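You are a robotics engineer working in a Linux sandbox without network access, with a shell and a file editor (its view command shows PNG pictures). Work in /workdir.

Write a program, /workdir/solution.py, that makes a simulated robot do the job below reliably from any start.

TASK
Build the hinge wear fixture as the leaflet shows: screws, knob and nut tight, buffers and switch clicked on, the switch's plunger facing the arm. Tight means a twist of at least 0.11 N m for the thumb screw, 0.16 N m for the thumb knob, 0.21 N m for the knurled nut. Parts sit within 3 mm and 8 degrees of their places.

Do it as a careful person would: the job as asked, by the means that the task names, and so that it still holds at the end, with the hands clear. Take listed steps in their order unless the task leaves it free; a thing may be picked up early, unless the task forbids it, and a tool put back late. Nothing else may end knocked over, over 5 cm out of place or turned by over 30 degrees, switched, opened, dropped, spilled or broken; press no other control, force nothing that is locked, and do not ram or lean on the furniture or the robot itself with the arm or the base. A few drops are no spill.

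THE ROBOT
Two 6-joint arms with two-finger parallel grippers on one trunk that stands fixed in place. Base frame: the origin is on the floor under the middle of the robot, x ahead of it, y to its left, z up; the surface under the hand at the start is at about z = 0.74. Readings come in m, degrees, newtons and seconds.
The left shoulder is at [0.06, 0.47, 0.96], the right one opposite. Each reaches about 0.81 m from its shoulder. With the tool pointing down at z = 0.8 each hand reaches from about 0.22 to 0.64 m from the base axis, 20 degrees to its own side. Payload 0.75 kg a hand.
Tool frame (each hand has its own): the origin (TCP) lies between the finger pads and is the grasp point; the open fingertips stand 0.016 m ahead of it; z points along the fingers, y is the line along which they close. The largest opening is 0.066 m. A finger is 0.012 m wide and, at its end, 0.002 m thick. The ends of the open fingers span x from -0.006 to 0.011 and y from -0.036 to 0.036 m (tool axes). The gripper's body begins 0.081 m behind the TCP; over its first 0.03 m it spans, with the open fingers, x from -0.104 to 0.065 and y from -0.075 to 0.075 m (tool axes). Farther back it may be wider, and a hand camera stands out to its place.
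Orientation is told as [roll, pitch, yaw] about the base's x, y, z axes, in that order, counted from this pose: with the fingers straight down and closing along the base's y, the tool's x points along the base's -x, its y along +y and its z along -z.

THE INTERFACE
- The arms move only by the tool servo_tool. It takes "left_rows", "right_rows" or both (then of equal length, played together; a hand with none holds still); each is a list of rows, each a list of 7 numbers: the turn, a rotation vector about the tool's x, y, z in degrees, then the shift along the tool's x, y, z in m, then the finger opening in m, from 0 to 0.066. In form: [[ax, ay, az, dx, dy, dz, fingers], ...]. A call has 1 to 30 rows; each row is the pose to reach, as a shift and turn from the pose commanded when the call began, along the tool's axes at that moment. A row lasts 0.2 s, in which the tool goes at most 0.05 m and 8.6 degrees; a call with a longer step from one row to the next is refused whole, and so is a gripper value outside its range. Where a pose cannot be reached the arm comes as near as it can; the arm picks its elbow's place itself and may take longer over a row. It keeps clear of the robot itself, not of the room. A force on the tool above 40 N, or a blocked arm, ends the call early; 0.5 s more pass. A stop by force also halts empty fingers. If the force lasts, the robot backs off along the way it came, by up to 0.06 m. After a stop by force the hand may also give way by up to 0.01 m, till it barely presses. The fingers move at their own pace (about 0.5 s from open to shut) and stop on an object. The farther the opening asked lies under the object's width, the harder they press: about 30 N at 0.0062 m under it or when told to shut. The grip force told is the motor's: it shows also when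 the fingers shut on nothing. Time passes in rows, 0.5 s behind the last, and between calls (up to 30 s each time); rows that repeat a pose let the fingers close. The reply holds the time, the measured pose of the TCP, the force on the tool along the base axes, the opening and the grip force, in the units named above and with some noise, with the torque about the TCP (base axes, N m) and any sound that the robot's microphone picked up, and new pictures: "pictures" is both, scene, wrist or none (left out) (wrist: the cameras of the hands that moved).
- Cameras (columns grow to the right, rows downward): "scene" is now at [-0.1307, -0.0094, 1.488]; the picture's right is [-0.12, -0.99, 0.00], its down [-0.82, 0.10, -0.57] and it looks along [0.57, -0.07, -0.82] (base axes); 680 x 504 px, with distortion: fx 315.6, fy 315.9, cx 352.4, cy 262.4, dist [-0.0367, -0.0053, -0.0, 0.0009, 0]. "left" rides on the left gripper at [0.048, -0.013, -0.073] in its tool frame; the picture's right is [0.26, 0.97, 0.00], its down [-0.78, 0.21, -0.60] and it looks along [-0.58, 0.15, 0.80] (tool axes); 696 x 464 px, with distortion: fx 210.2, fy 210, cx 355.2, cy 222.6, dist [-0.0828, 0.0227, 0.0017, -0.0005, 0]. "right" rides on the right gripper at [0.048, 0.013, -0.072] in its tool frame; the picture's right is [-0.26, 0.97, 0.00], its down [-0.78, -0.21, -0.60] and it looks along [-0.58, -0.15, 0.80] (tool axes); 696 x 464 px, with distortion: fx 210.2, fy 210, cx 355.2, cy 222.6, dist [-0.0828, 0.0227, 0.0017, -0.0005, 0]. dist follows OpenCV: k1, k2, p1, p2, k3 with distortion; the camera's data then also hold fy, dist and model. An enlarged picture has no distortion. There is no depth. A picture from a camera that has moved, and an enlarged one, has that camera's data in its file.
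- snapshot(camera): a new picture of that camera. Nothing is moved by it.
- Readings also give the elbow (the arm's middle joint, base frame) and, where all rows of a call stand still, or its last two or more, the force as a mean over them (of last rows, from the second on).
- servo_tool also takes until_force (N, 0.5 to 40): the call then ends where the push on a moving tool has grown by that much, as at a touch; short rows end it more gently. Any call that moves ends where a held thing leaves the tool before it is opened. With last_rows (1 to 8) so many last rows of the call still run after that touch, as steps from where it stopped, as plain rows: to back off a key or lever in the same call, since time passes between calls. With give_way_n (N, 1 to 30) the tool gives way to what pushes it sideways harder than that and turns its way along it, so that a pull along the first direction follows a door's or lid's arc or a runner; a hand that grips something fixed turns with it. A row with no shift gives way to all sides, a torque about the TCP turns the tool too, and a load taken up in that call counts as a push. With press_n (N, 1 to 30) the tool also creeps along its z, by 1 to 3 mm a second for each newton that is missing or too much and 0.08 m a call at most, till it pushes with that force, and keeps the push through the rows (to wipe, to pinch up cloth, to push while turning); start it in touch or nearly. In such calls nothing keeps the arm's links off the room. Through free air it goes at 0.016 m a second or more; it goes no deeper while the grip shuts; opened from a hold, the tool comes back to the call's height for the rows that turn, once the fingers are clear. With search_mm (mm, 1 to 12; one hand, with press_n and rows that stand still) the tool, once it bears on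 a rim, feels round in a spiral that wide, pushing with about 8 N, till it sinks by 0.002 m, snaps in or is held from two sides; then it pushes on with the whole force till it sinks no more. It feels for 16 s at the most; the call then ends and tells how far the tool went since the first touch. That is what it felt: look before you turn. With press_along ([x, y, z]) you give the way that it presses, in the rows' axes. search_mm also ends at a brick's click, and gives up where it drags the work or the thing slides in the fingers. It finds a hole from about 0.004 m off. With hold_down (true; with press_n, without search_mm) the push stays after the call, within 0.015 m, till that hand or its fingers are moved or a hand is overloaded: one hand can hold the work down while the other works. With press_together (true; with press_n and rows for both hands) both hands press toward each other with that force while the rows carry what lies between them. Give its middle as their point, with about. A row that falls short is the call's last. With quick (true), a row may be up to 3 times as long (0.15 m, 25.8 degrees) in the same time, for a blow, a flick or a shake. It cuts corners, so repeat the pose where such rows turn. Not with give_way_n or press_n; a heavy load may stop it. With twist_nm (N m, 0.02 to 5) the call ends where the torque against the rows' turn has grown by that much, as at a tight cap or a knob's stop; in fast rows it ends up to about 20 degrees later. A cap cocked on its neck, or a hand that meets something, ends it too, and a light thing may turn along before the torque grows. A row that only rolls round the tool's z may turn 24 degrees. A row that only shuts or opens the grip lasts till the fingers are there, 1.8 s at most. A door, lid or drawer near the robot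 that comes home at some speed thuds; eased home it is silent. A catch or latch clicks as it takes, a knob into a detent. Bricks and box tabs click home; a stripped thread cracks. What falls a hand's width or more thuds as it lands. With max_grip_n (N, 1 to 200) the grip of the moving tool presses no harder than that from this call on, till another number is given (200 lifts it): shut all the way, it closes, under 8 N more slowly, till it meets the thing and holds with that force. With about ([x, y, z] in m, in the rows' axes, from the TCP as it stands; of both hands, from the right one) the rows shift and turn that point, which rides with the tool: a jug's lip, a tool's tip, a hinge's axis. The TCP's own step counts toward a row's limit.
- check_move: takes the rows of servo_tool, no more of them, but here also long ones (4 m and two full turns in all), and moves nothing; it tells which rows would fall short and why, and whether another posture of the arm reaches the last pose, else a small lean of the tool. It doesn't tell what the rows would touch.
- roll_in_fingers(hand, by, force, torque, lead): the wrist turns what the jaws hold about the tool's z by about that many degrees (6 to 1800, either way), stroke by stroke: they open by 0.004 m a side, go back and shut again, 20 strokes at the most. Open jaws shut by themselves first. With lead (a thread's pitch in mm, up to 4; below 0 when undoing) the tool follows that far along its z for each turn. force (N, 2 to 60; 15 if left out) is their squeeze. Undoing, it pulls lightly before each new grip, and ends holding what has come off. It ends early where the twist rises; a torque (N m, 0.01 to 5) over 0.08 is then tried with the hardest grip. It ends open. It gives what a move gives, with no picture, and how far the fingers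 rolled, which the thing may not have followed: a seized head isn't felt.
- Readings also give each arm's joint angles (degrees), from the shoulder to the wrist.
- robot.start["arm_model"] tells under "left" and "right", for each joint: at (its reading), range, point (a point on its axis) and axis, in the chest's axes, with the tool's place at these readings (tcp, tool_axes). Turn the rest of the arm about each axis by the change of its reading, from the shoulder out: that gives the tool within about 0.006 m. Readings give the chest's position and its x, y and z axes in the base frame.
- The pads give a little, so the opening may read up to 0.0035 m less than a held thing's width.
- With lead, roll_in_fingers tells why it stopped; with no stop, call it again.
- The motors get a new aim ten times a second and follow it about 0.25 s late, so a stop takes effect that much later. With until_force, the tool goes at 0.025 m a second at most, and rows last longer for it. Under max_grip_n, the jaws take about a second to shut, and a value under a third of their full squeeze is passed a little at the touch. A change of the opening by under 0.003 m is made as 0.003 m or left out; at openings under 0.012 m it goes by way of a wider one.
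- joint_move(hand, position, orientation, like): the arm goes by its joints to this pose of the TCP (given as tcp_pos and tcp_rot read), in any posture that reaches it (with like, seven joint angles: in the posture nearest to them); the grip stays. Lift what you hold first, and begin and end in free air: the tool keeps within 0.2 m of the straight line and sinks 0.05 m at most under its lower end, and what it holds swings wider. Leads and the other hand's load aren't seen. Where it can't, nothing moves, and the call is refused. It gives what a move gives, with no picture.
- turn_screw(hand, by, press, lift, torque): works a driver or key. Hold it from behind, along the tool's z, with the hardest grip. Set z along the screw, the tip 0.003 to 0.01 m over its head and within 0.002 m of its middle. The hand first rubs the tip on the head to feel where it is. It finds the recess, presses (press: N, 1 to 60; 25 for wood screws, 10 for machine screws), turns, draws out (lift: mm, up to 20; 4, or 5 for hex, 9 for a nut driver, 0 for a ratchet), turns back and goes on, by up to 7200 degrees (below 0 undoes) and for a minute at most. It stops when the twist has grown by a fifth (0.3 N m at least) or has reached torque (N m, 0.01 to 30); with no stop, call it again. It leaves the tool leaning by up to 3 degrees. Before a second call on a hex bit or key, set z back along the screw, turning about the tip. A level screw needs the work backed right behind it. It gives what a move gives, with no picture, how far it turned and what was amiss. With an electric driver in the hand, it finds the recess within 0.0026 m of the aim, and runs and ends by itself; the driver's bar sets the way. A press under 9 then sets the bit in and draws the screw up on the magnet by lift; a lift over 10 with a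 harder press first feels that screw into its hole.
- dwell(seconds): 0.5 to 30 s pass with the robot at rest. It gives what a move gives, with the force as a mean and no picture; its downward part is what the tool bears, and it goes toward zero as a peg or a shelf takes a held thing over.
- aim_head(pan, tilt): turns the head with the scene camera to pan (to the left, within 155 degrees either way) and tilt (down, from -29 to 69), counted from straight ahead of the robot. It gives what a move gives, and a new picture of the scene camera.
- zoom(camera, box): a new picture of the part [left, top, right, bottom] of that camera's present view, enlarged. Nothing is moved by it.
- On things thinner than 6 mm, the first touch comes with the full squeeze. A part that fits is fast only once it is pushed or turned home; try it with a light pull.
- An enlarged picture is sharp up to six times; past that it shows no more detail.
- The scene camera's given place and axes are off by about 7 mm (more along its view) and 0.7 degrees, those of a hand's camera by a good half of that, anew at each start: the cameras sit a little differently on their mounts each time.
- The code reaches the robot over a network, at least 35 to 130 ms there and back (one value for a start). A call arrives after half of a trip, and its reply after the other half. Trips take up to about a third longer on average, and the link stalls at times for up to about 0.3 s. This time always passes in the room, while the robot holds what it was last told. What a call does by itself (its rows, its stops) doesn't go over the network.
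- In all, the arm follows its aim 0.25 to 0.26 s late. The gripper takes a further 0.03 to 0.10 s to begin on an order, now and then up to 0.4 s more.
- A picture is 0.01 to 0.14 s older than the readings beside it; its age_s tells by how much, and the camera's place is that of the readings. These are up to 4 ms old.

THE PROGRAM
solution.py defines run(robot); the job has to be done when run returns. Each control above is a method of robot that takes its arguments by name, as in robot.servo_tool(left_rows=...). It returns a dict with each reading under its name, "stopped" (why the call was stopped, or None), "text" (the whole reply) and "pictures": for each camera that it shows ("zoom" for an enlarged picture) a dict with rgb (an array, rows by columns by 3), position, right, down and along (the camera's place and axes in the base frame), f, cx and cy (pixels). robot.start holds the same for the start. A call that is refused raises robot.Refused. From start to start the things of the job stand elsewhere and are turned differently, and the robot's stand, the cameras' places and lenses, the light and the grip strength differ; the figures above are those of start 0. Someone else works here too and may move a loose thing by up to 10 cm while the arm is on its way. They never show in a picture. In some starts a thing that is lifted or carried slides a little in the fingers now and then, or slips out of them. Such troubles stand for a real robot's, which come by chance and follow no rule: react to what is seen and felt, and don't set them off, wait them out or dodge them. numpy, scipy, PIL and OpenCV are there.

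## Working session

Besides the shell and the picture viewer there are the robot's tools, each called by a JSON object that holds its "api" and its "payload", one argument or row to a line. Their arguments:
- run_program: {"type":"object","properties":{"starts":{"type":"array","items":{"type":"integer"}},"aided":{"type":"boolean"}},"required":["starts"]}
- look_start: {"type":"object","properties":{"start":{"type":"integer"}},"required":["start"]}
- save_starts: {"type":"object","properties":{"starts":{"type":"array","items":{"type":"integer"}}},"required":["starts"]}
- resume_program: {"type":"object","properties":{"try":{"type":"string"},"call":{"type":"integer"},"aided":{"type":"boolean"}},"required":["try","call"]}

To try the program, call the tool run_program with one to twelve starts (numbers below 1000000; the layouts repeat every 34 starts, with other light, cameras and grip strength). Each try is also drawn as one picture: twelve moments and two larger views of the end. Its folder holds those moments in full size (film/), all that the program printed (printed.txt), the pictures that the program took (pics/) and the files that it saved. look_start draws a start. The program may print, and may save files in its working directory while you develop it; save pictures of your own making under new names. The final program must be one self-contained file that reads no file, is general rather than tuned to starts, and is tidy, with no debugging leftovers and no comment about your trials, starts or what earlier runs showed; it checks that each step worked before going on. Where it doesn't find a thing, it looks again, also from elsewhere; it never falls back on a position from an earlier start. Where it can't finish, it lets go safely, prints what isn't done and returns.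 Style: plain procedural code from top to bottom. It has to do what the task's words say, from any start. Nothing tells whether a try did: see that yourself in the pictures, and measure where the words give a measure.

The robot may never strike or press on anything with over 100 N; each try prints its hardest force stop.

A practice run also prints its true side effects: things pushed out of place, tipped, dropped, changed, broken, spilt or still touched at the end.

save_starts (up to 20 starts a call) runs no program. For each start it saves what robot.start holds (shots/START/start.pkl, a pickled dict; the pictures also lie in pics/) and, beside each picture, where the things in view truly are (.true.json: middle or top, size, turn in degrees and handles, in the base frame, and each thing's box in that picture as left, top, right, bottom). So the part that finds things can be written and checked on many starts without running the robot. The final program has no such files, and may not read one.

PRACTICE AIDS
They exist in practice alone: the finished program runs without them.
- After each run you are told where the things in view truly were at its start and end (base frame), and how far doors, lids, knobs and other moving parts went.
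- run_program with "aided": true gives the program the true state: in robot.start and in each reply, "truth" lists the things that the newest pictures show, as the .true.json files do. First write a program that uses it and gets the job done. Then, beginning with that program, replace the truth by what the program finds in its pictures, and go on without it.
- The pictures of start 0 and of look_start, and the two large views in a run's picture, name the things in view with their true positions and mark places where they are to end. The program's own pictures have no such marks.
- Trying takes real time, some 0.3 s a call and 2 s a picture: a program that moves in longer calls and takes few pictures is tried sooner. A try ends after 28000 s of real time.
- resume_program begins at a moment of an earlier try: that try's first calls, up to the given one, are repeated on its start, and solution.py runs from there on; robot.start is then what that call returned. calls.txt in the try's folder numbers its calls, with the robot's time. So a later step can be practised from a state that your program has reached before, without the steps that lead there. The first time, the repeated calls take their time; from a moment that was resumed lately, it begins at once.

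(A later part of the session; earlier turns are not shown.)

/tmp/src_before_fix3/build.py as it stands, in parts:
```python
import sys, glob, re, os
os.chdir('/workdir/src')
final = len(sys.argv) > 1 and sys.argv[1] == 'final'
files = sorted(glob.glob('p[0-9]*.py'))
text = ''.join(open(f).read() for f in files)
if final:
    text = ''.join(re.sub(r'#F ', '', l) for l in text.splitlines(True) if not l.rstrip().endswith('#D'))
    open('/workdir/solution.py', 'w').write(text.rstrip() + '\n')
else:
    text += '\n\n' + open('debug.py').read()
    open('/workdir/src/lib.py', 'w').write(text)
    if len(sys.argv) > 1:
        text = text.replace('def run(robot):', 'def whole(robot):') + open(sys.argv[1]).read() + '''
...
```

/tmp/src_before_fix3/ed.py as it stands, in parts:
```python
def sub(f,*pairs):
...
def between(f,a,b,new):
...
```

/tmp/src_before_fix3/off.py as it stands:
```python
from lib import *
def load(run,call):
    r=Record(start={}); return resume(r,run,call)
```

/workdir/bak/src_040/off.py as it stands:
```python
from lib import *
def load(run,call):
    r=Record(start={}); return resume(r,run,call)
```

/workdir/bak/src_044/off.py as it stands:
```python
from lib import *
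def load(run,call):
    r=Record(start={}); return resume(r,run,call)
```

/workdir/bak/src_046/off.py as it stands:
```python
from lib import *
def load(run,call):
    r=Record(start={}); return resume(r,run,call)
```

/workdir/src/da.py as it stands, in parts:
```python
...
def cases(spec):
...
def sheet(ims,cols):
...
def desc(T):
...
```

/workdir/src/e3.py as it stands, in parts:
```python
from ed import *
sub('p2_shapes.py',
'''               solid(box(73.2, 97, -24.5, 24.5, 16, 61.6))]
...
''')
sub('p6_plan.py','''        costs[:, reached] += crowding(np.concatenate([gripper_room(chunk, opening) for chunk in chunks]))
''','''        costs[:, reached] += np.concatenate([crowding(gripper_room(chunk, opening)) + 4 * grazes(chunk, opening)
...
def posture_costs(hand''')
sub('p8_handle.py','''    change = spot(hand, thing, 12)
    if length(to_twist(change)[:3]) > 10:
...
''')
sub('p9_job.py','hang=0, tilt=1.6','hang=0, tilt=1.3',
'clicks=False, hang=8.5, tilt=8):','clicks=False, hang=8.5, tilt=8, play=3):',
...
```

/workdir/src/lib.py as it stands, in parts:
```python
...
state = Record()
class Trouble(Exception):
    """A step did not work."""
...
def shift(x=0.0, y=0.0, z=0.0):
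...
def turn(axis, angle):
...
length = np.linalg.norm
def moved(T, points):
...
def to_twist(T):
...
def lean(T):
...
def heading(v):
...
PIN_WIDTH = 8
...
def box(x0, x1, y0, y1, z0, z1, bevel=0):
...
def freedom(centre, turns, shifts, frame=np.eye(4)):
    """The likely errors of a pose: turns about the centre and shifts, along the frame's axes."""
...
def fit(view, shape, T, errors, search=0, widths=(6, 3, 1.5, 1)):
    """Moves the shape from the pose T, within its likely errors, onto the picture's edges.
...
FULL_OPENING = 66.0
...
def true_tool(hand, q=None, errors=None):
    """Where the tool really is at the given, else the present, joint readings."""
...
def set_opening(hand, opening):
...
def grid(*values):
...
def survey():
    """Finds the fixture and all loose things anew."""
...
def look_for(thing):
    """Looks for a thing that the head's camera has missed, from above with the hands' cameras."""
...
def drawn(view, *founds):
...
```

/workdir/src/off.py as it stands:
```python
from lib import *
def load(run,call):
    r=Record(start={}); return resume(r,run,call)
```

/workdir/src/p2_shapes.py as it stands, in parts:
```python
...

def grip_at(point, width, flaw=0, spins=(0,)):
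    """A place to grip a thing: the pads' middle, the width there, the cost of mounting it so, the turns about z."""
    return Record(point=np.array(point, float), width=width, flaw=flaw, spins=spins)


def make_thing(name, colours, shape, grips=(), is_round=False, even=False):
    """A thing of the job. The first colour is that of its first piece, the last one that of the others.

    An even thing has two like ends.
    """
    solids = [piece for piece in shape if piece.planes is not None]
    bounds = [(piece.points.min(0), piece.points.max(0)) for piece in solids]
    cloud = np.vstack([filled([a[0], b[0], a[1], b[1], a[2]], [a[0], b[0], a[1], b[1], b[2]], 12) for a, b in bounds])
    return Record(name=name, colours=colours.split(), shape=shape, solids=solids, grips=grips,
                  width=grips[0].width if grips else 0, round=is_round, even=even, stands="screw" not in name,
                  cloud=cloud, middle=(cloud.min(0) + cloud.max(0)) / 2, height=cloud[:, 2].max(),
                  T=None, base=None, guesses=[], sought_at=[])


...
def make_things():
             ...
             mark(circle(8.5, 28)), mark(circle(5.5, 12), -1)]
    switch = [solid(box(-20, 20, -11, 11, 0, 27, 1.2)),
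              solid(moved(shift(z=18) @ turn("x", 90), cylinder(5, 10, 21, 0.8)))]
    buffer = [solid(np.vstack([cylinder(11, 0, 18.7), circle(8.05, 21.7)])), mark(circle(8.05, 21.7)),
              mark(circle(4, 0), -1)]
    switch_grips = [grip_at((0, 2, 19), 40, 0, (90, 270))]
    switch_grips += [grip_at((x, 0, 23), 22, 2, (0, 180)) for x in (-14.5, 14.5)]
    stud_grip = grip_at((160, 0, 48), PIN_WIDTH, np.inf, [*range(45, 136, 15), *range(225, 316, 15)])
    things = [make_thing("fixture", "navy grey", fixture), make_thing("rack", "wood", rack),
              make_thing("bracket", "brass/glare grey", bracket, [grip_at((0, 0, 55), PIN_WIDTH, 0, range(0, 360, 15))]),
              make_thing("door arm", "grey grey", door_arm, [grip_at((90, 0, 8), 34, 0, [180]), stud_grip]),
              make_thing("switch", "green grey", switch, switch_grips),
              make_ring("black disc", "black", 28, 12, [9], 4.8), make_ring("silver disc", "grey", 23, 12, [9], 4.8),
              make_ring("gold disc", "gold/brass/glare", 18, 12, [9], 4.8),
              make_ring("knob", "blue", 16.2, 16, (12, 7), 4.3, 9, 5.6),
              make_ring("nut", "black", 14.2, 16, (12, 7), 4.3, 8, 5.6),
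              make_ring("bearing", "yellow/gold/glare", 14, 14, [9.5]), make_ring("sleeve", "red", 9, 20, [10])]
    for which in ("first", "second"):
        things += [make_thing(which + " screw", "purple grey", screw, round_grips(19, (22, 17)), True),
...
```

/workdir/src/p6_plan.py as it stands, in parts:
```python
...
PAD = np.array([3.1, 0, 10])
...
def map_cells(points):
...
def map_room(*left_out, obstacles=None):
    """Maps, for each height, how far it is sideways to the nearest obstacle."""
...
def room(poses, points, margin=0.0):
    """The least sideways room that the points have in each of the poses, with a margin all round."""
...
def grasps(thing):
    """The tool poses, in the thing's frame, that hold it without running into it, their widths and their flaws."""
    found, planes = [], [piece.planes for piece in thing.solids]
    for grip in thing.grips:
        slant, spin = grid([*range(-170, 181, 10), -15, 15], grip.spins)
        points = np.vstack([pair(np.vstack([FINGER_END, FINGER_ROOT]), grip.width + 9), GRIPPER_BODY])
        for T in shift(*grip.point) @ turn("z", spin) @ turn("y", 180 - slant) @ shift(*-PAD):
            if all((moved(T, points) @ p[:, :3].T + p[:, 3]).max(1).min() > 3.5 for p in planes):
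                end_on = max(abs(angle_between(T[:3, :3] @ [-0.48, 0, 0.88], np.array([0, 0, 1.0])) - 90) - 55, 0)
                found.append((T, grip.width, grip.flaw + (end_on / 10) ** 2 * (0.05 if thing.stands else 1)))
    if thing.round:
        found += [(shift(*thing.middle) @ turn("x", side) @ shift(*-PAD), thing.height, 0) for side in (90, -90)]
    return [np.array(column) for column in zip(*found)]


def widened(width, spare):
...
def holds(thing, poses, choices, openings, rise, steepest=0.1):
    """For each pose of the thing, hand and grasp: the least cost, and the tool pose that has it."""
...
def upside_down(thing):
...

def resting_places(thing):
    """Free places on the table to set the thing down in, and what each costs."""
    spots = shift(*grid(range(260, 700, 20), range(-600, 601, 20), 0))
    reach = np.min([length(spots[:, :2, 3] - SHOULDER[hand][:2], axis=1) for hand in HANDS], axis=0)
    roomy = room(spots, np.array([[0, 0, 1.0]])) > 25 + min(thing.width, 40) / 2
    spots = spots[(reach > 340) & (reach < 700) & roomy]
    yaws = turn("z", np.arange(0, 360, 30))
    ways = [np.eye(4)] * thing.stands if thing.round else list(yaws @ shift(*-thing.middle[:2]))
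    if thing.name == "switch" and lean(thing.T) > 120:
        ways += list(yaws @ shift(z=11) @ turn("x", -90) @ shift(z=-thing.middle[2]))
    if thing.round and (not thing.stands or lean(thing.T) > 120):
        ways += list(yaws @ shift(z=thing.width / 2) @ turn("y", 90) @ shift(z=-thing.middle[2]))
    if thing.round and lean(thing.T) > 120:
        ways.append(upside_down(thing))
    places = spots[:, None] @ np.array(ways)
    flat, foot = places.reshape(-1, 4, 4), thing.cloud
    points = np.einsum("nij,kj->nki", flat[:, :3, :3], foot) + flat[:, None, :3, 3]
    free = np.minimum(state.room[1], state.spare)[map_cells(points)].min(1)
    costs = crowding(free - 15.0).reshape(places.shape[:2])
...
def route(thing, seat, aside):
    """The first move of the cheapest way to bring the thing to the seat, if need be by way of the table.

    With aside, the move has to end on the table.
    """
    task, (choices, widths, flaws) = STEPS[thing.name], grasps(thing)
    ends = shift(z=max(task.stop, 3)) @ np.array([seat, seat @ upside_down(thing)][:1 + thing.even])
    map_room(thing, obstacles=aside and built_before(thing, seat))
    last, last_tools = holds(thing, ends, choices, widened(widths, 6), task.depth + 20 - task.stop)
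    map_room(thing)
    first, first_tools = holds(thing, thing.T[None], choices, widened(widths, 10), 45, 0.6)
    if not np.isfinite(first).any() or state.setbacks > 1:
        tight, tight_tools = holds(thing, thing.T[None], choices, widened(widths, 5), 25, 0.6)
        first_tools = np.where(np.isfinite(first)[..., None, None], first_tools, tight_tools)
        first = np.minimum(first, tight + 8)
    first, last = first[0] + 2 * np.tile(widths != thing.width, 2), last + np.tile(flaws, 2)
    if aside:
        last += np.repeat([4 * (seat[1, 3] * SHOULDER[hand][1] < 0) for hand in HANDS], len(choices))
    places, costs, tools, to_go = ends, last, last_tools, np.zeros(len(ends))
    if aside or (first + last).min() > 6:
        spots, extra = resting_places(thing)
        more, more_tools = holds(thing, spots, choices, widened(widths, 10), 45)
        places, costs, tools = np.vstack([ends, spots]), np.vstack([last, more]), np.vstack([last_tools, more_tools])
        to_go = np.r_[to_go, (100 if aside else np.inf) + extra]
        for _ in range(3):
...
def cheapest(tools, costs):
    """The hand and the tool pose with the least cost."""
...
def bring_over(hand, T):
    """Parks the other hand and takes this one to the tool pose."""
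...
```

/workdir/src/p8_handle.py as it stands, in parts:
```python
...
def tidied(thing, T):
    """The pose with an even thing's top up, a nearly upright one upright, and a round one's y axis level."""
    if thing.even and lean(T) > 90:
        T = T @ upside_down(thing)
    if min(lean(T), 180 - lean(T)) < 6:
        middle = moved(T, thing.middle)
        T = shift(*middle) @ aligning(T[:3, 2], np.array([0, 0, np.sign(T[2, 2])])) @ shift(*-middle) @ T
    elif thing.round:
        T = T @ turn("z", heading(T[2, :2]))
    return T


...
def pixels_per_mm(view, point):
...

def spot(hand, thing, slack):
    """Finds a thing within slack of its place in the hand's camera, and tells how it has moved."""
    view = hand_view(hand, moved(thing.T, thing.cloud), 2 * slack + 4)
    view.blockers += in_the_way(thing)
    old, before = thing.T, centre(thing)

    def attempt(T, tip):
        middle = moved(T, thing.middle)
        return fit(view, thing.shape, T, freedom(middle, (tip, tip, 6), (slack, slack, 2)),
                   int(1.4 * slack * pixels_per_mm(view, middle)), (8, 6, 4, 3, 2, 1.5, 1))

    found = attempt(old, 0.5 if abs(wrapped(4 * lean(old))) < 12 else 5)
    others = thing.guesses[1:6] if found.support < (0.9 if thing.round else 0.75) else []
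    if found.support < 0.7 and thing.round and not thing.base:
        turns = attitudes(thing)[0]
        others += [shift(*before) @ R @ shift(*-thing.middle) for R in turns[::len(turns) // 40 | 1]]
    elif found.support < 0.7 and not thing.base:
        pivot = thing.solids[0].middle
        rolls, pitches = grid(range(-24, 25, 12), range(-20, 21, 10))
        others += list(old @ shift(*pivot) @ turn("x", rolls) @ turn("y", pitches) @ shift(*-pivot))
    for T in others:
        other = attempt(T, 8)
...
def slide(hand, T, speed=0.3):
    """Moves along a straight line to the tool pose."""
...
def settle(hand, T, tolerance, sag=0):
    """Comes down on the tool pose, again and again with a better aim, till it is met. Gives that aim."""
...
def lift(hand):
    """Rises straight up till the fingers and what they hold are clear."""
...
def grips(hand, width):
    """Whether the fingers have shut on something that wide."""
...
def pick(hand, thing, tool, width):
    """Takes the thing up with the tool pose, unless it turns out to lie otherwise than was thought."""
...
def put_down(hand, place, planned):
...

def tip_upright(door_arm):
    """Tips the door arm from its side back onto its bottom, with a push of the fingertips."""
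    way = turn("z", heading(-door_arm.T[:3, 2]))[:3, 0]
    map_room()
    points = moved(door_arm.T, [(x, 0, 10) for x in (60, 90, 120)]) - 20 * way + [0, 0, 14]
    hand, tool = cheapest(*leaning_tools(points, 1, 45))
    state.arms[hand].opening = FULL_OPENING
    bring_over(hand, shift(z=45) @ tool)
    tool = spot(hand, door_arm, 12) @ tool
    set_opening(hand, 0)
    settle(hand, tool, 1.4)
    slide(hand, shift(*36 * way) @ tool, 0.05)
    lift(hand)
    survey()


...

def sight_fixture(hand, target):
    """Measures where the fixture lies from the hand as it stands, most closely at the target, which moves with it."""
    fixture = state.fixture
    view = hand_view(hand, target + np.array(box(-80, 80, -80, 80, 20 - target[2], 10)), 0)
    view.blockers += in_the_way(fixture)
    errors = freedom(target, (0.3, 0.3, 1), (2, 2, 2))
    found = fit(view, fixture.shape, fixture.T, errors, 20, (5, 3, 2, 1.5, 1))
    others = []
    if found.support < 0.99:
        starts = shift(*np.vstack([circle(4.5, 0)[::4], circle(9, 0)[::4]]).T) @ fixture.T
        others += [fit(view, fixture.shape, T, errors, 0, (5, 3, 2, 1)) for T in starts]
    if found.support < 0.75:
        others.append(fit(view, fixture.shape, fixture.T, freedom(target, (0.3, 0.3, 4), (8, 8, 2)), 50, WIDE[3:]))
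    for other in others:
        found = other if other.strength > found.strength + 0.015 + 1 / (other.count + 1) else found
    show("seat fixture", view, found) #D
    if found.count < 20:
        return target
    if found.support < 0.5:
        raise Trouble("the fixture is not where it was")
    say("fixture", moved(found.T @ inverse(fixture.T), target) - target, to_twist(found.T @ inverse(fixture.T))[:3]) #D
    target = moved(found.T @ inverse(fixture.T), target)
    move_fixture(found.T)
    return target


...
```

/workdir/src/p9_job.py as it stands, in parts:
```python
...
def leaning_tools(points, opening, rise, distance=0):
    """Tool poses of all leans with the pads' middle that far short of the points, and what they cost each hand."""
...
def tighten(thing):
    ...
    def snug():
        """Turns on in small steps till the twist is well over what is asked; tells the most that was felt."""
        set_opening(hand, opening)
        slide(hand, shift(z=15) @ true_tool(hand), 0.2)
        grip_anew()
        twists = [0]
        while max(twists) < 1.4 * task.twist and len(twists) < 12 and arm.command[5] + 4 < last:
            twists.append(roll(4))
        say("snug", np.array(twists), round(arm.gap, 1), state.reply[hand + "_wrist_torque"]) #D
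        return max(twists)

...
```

View /tmp/m.png

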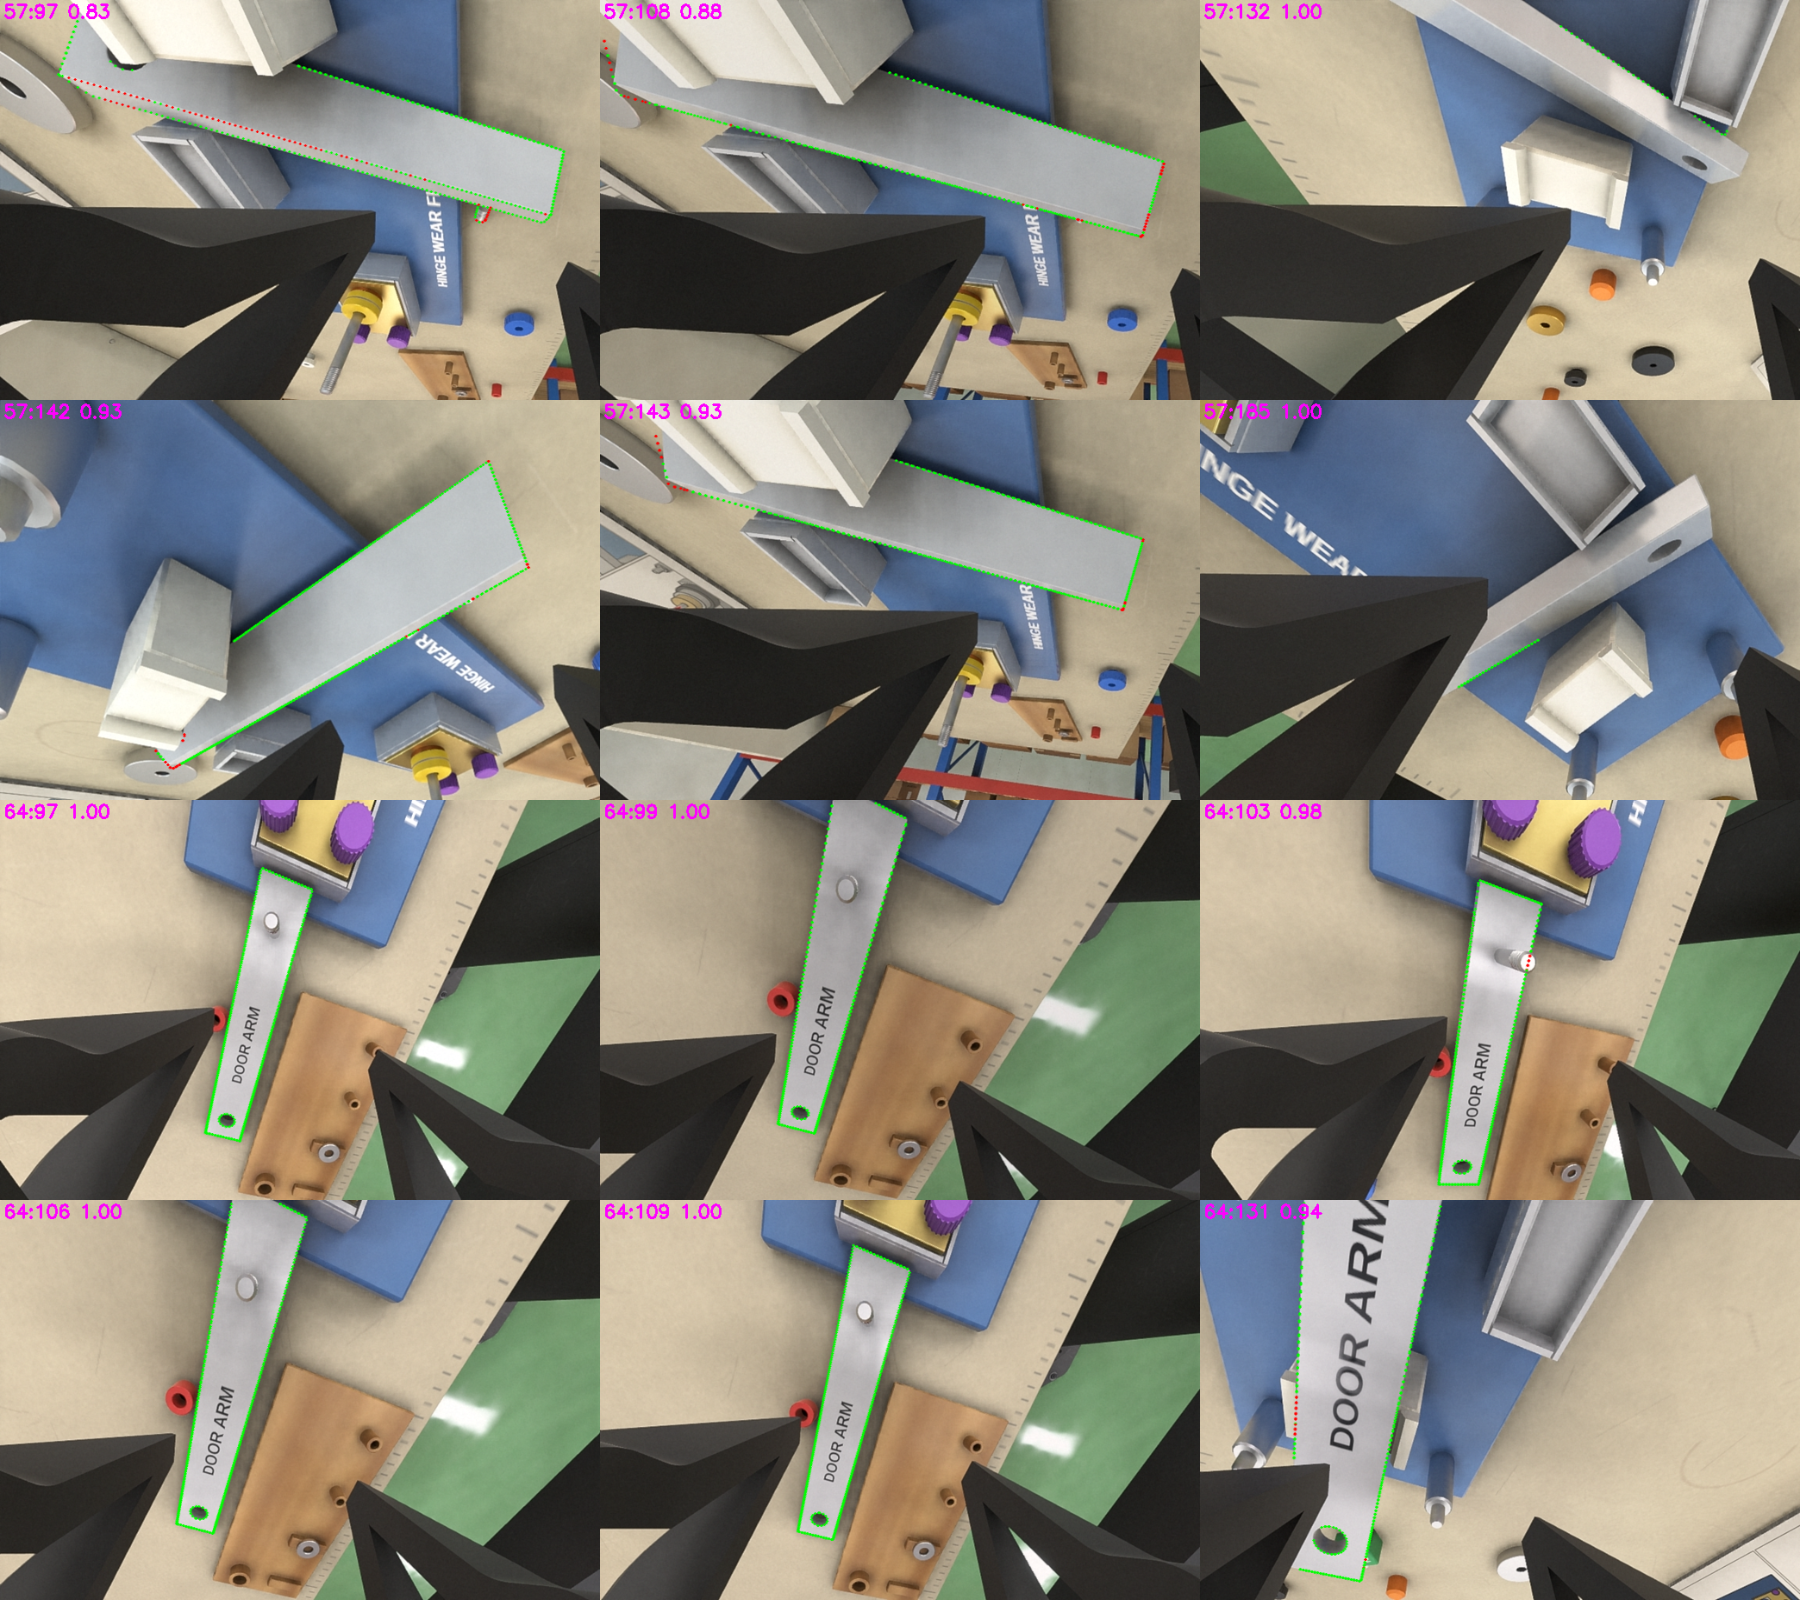

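```bash
cd /workdir/src; cat > e4.py <<'EOF'
from ed import *
sub("p2_shapes.py",
'''def grip_at(point, width, flaw=0, spins=(0,)):
    """A place to grip a thing: the pads' middle, the width there, the cost of mounting it so, the turns about z."""
    return Record(point=np.array(point, float), width=width, flaw=flaw, spins=spins)''',
'''def grip_at(point, width, flaw=0, spins=(0,), roll=0):
    """A place to grip a thing: the pads' middle, the width there, the cost of mounting it so, the turns about z."""
    return Record(point=np.array(point, float), width=width, flaw=flaw, turns=turn("x", roll) @ turn("z", spins))''',
'''def make_thing(name, colours, shape, grips=(), is_round=False, even=False):
    """A thing of the job. The first colour is that of its first piece, the last one that of the others.

    An even thing has two like ends.
''','''def make_thing(name, colours, shape, grips=(), is_round=False, even=False, spare_grips=()):
    """A thing of the job. The first colour is that of its first piece, the last one that of the others.

    An even thing has two like ends. The spare grips are for when it does not lie level.
''',
'''solids=solids, grips=grips,
''','''solids=solids, grips=grips, spare_grips=spare_grips,
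''',
'''    things = [make_thing("fixture"''','''    bar_grips = [grip_at((x, 0, 5), width, np.inf, (0, 180), roll)
                 for x in (65, 90, 115) for width, roll in ((34, 0), (10, 90))]
    things = [make_thing("fixture"''',
'''[grip_at((90, 0, 8), 34, 0, [180]), stud_grip]),''','''[grip_at((90, 0, 8), 34, 0, [180]), stud_grip],
                         spare_grips=bar_grips),''')
sub("p6_plan.py",
'''    for grip in thing.grips:
        slant, spin = grid([*range(-170, 181, 10), -15, 15], grip.spins)
''','''    for grip in [*thing.grips, *thing.spare_grips * (lean(thing.T) > 3)]:
        turns = grip.turns @ turn("y", 180 - np.r_[-170:181:10, -15, 15])[:, None]
''',
'''shift(*grip.point) @ turn("z", spin) @ turn("y", 180 - slant) @ shift(*-PAD):''','''shift(*grip.point) @ turns.reshape(-1, 4, 4) @ shift(*-PAD):''',
'''    if thing.round and (not thing.stands or''','''    if tumbled(thing):
        for way in turn("y", [0, 0, -17]) @ turn("x", [90, -90, 180]) @ shift(*-thing.middle):
            ways += list(yaws @ shift(z=-moved(way, thing.cloud)[:, 2].min()) @ way)
    if thing.round and (not thing.stands or''',
'''def resting_places(thing):''','''def tumbled(thing):
    """Whether it is the door arm, and lies so that no grip can set it down upright."""
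    return thing.name == "door arm" and lean(thing.T) > 45


def resting_places(thing):''',
'''    first, first_tools = holds(thing, thing.T[None], choices, widened(widths, 10), 45, 0.6)''',
'''    steepest = 0.75 if thing.spare_grips else 0.6
    first, first_tools = holds(thing, thing.T[None], choices, widened(widths, 10), 45, steepest)''',
'''widened(widths, 5), 25, 0.6)''','''widened(widths, 5), 25, steepest)''',
'''    first, last = first[0] + 2 * np.tile(widths != thing.width, 2), last + np.tile(flaws, 2)
''','''    aslant = length((choices @ np.r_[PAD, 1])[:, :2] - thing.grips[0].point[:2], axis=1) * (widths > PIN_WIDTH)
    first = first[0] + np.tile(2 * (widths != thing.width) + aslant // 20 * 3, 2)
    last += np.tile(flaws, 2)
''')
sub("p8_handle.py",
'''    if min(lean(T), 180 - lean(T)) < 6:''','''    if min(lean(T), 180 - lean(T)) < min(6, 520 / np.ptp(thing.cloud, axis=0).max()):''',
'''def spot(hand, thing, slack):''','''def merit(found):
    return found.count * (found.support - 0.6)


def fit_fallen(view, door_arm):
    """The best fit of the door arm if it may lie on other things, and any way up."""
    pivot = door_arm.solids[0].middle
    level = shift(*moved(door_arm.T, pivot)) @ turn("z", heading(door_arm.T[:3, 0]))
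    errors = freedom(level[:3, 3], (10, 8, 4), (10, 10, 12), level)
    bar, reach = [door_arm.shape[0], *door_arm.shape[-2:]], int(35 * pixels_per_mm(view, level[:3, 3]))
    rises, pitches, rolls = grid((-25, 0, 25), (-16, 0, 16), range(0, 180, 30))
    bars = [fit(view, bar, T, errors, reach, (16, 12, 8, 8, 6, 4, 3, 2, 1.5, 1))
            for T in shift(z=rises) @ level @ turn("y", pitches) @ turn("x", rolls) @ shift(*-pivot)]
    flips = shift(*pivot) @ turn("z", [0, 0, 180, 180]) @ turn("x", [0, 180, 0, 180]) @ shift(*-pivot)
    fits = [fit(view, door_arm.shape, found.T @ flip, errors, 0, (6, 4, 3, 2, 1.5, 1))
            for found in sorted(bars, key=merit)[-8:] for flip in flips]
    return max(fits, key=lambda found: merit(found) + 5 * min(moved(found.T, door_arm.cloud)[:, 2].min() + 5, 0))


def spot(hand, thing, slack):''',
'''    if found.support < 0.7 and thing.round and not thing.base:''','''    if thing.name == "door arm":
        if slack > 3 and (found.support < 0.95 or state.setbacks):
            found = max(found, fit_fallen(view, thing), key=lambda way: merit(way) + 8 * (way is found))
    elif found.support < 0.7 and thing.round and not thing.base:''',
'''    others = thing.guesses[1:6] if found.support < (0.9 if thing.round else 0.75) else []
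''','''    others = thing.guesses[1:6] if found.support < (0.9 if thing.round else 0.75) else []
''')
between("p8_handle.py", "def tip_upright(", "def sight_fixture(", '''def tipping_way(door_arm):
    """The level direction in which a push rolls the door arm towards its bottom."""
    way = turn("z", heading(door_arm.T[:3, 0]))[:3, 1]
    return way if way @ door_arm.T[:3, 2] < 0 else -way


def tip_over(door_arm):
    """Tips the door arm from its back onto its side, or from there onto its bottom, with a push of the fingertips."""
    way, points = tipping_way(door_arm), []
    for x in (60, 90, 120):
        section = moved(door_arm.T, box(x, x, -17, 17, 0, 10))
        points.append(np.r_[section.mean(0)[:2], section[:, 2].max() - 3] - (np.ptp(section @ way) / 2 + 17) * way)
    map_room()
    hand, tool = cheapest(*leaning_tools(points, 1, 45))
    state.arms[hand].opening = FULL_OPENING
    bring_over(hand, shift(z=45) @ tool)
    change = spot(hand, door_arm, 12)
    if length(to_twist(change)[:3]) < 12:
        set_opening(hand, 0)
        settle(hand, change @ tool, 1.4)
        slide(hand, shift(*36 * way) @ change @ tool, 0.05)
        lift(hand)
        survey()


def has_room_to_tip(door_arm):
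    map_room(door_arm)
    points = moved(door_arm.T, door_arm.cloud)
    points = np.vstack([points + step * tipping_way(door_arm) for step in (0, 20, 40)])
    return np.minimum(state.room[1], state.spare)[map_cells(points)].min() > 2


def fetch(thing, seat, aside=False):
    """Gets the thing into a hand in a way that suits the seat; with aside, onto a free place of the table."""
    for _ in range(9):
        look_for(thing)
        if tumbled(thing) and has_room_to_tip(thing):
            tip_over(thing)
            continue
        move = route(thing, seat, aside or tumbled(thing))
        if pick(move.hand, thing, move.pick, move.width):
            thing.sought_at = []
            if thing.even and lean(move.place) > 135:
                state.arms[move.hand].grip = state.arms[move.hand].grip @ upside_down(thing)
            if not move.final:
                put_down(move.hand, move.place, move.put)
            if move.final or aside:
                return move
    raise Trouble(f"the {thing.name} does not come to lie well")


''')
sub("p9_job.py",
'''        twists = [0]
        while max(twists) < 1.4 * task.twist and len(twists) < 12 and arm.command[5] + 4 < last:
            twists.append(roll(4))
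''','''        twists, start = [0], true_tool(hand)
        while max(twists) < 1.4 * task.twist and len(twists) < 12 and arm.command[5] + 4 < last:
            twists.append(roll(4))
            if max(twists) > task.twist and length((true_tool(hand) - start)[:2, 3]) > 2:
                break  # the fingers are rolling off sideways
''')
EOF
python e4.py; python build.py; grep -n "\.spins\|tip_upright" *.py | grep -v "^lib\|^e4"; cat > t.py <<'EOF'
from da import *
ims=[]
for name,view,th in cases(["046_start57:97,132,142,167,185","046_start64:97,103,109,131,142", "044_start27:92","045_start20:1"]):
    t=time.time(); f=fit_fallen(view,th)
    print(name,"%.2f/%d"%(f.support,f.count),desc(f.T),"%.1fs"%(time.time()-t))
    im=drawn(view,f); cv2.putText(im,name+" %.2f"%f.support,(4,20),0,0.7,(255,0,255),2); ims.append(im)
sheet(ims,3)
EOF
python t.py
```

```text
fix3.py:48:        slant, spin = grid([*range(-170, 181, 10), -15, 15], grip.spins)
fix3.py:60:sub('p8_handle.py','5 * (len(thing.spins) > 2)','5 * (thing.name == "bracket")','moved(inverse(tool) @ found.T, thing.grips[0]) - moved(arm.grip, thing.grips[0])','moved(inverse(tool) @ found.T, thing.grips[0].point) - moved(arm.grip, thing.grips[0].point)')
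57:97 0.83/388 mid [435.9 105.2  34.3] yaw 167 pitch -1 roll 121 6.8s
57:132 0.97/239 mid [427.3 111.4  50.4] yaw -13 pitch -2 roll -119 3.7s
57:142 0.93/437 mid [435.2 104.7  36.5] yaw 166 pitch 0 roll 137 8.0s
57:167 0.81/249 mid [448.8 108.3  49. ] yaw 166 pitch -0 roll 121 5.6s
57:185 0.92/312 mid [434.5 109.5  49.2] yaw 167 pitch 1 roll 119 4.1s
64:97 0.99/396 mid [420.2 283.   15.1] yaw -92 pitch -5 roll 0 6.5s
64:103 0.97/443 mid [420.2 283.1  14.9] yaw -92 pitch -5 roll -2 6.7s
64:109 1.00/410 mid [418.1 283.6  15.5] yaw -93 pitch -5 roll 0 6.5s
64:131 0.94/305 mid [399.1 -12.3  60. ] yaw 88 pitch 21 roll 1 5.2s
64:142 0.93/416 mid [399.3 -11.8  60.4] yaw 88 pitch 21 roll -0 6.3s
27:92 0.72/397 mid [ 456.3 -243.5    5.6] yaw 150 pitch 0 roll 4 7.3s
20:1 0.72/468 mid [554.1 307.6  16.5] yaw 32 pitch -0 roll -47 7.3s
```

View /tmp/m.png

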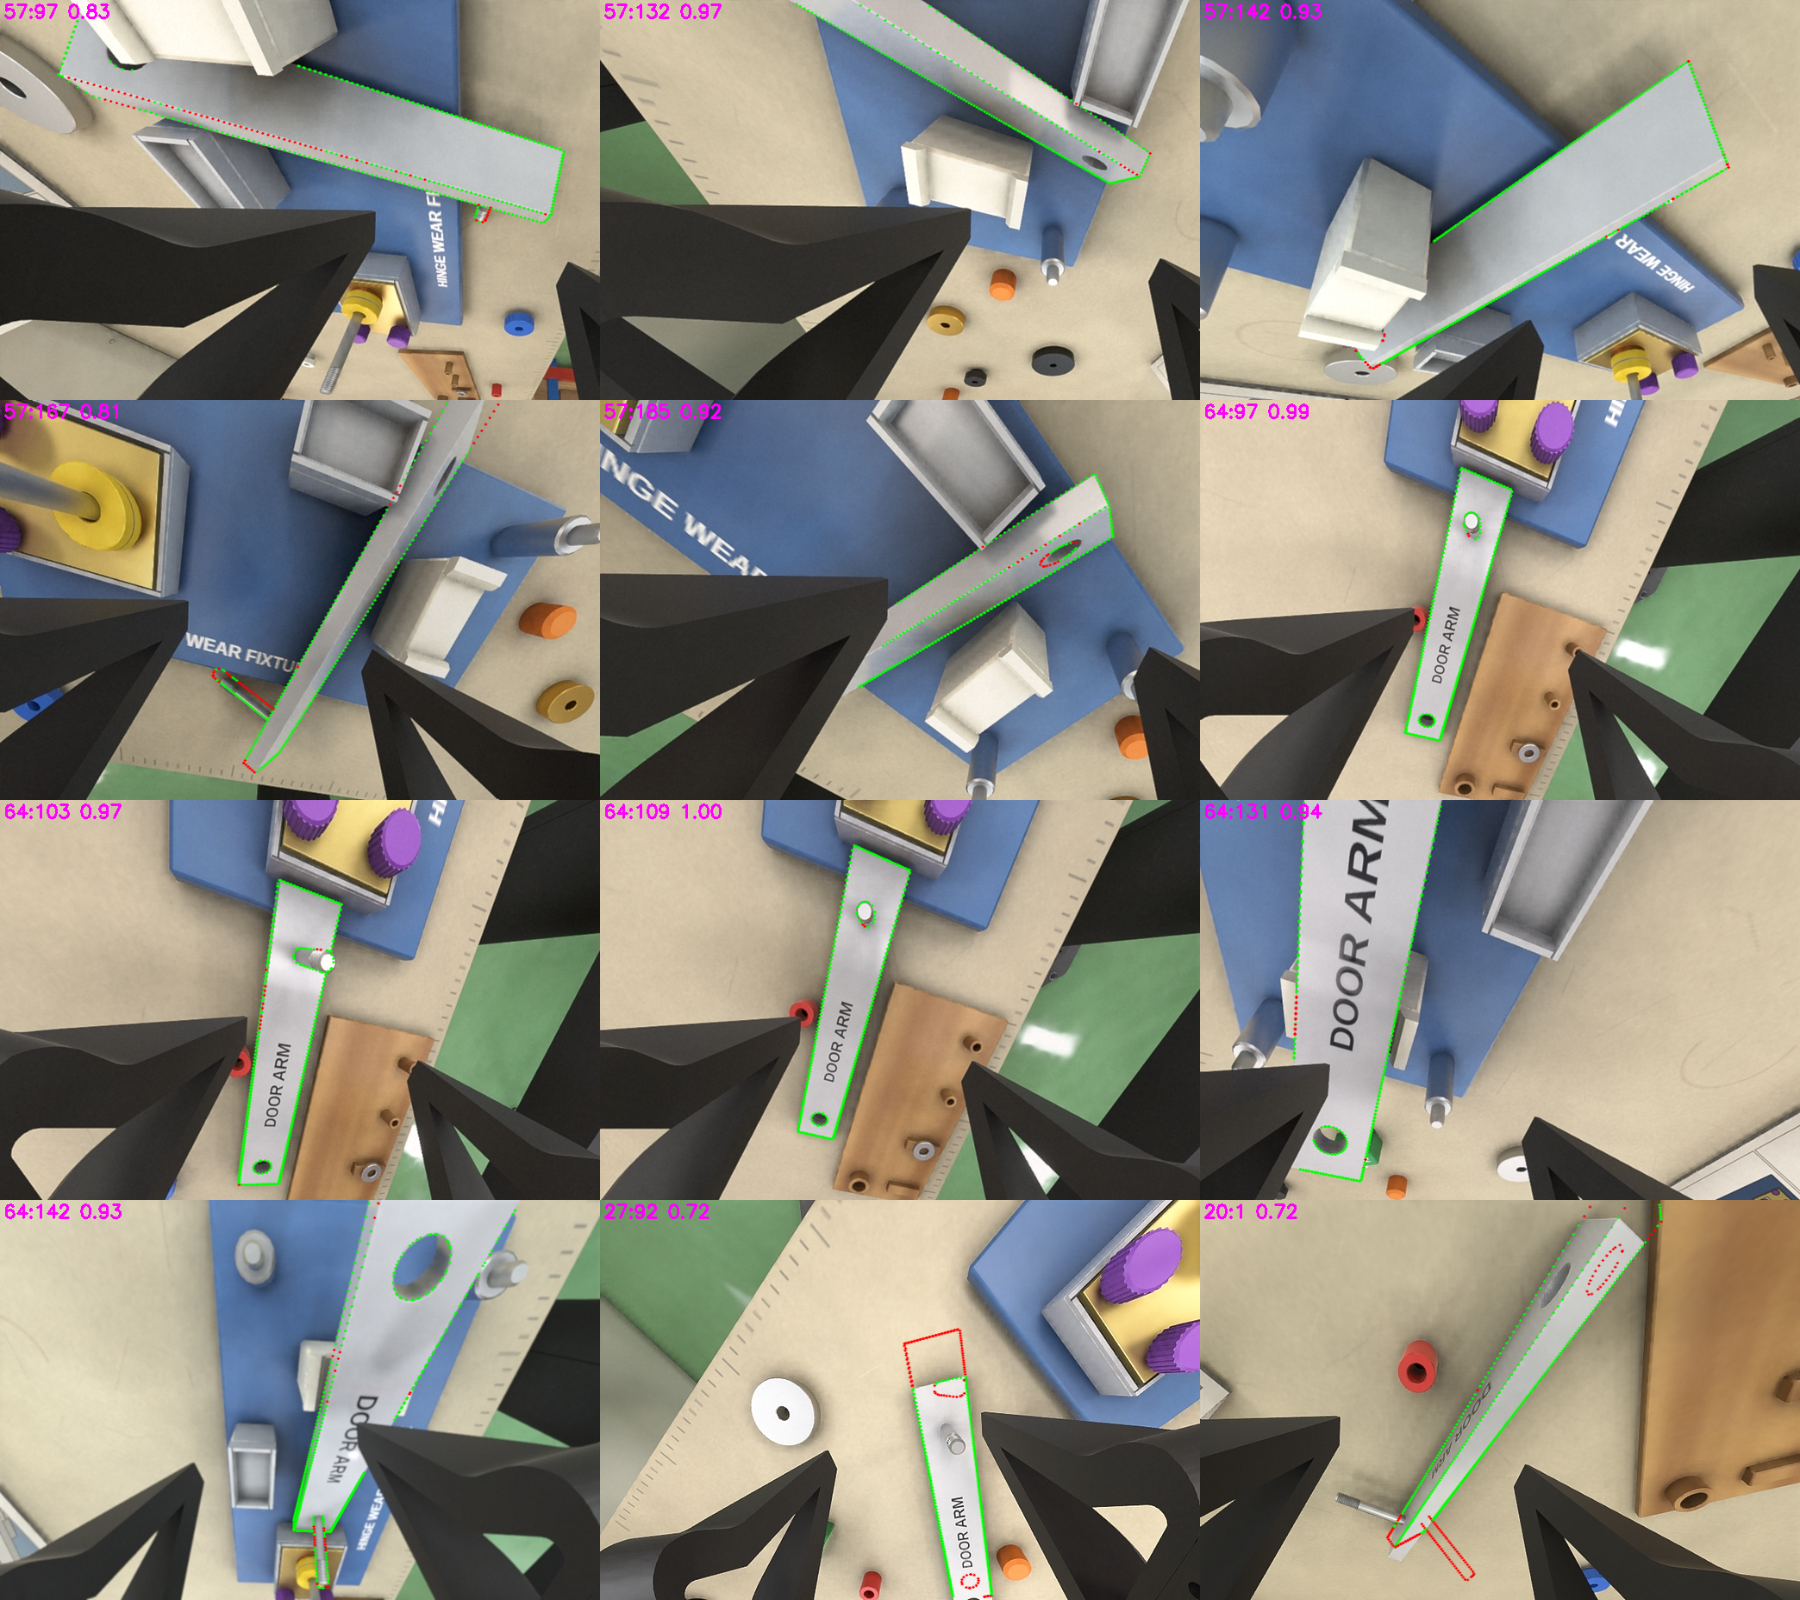

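```bash
cd /workdir/src; cat > t.py <<'EOF'
from da import *
ims=[]
for name,view,th in cases(["045_start20:1","046_start57:167,185"]):
    pivot = th.solids[0].middle
    print(name,"prior",desc(th.T),"cam",view.T[:3,3], pixels_per_mm(view,moved(th.T,pivot)))
    level = shift(*moved(th.T, pivot)) @ turn("z", heading(th.T[:3, 0]))
    errors = freedom(level[:3, 3], (10, 8, 4), (10, 10, 12), level)
    f=fit(view,th.shape,th.T,errors,0,(16,12,8,8,6,4,3,2,1.5,1)); print(" local %.2f/%d"%(f.support,f.count),desc(f.T)); ims.append(drawn(view,f))
    if name[:2]=="57":
        T=shift(435.9,105.2,34.3)@turn("z",167)@turn("x",121)@shift(*-pivot)
        f=fit(view,th.shape,T,errors,0,(8,6,4,3,2,1.5,1)); print(" true? %.2f/%d"%(f.support,f.count),desc(f.T)); ims.append(drawn(view,f))
    else:
        for dx in (-15,15):
            f=fit(view,th.shape,th.T@shift(dx),errors,0,(16,12,8,8,6,4,3,2,1.5,1)); print(" local %.2f/%d"%(f.support,f.count),desc(f.T)); ims.append(drawn(view,f))
sheet(ims,3)
EOF
python t.py
```

```text
20:1 prior mid [564.9 307.8  24.8] yaw 34 pitch 4 roll 91 cam [521.  227.6 151.9] 1.9619228921412442
 local 0.78/266 mid [566.6 313.4  29.8] yaw 32 pitch -1 roll 109
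 local 0.58/270 mid [561.4 309.4  24.6] yaw 30 pitch -4 roll 100
 local 0.61/248 mid [577.6 319.1  25.7] yaw 37 pitch 9 roll 100
57:167 prior mid [440.1 132.3  23.7] yaw -6 pitch -26 roll -13 cam [462.4 151.  186.5] 1.7923033210935846
 local 0.52/404 mid [447.6 138.2  51.3] yaw -4 pitch -33 roll -3
 true? 0.70/456 mid [437.4 106.2  34.5] yaw 166 pitch -0 roll 124
57:185 prior mid [421.4 112.8  18.7] yaw -16 pitch 8 roll -13 cam [529.7 117.4 189.6] 2.0785605774726252
 local 0.86/133 mid [422.4 113.2  20.5] yaw -16 pitch 8 roll -12
 true? 0.92/313 mid [434.6 109.3  48.1] yaw 167 pitch 1 roll 120
```

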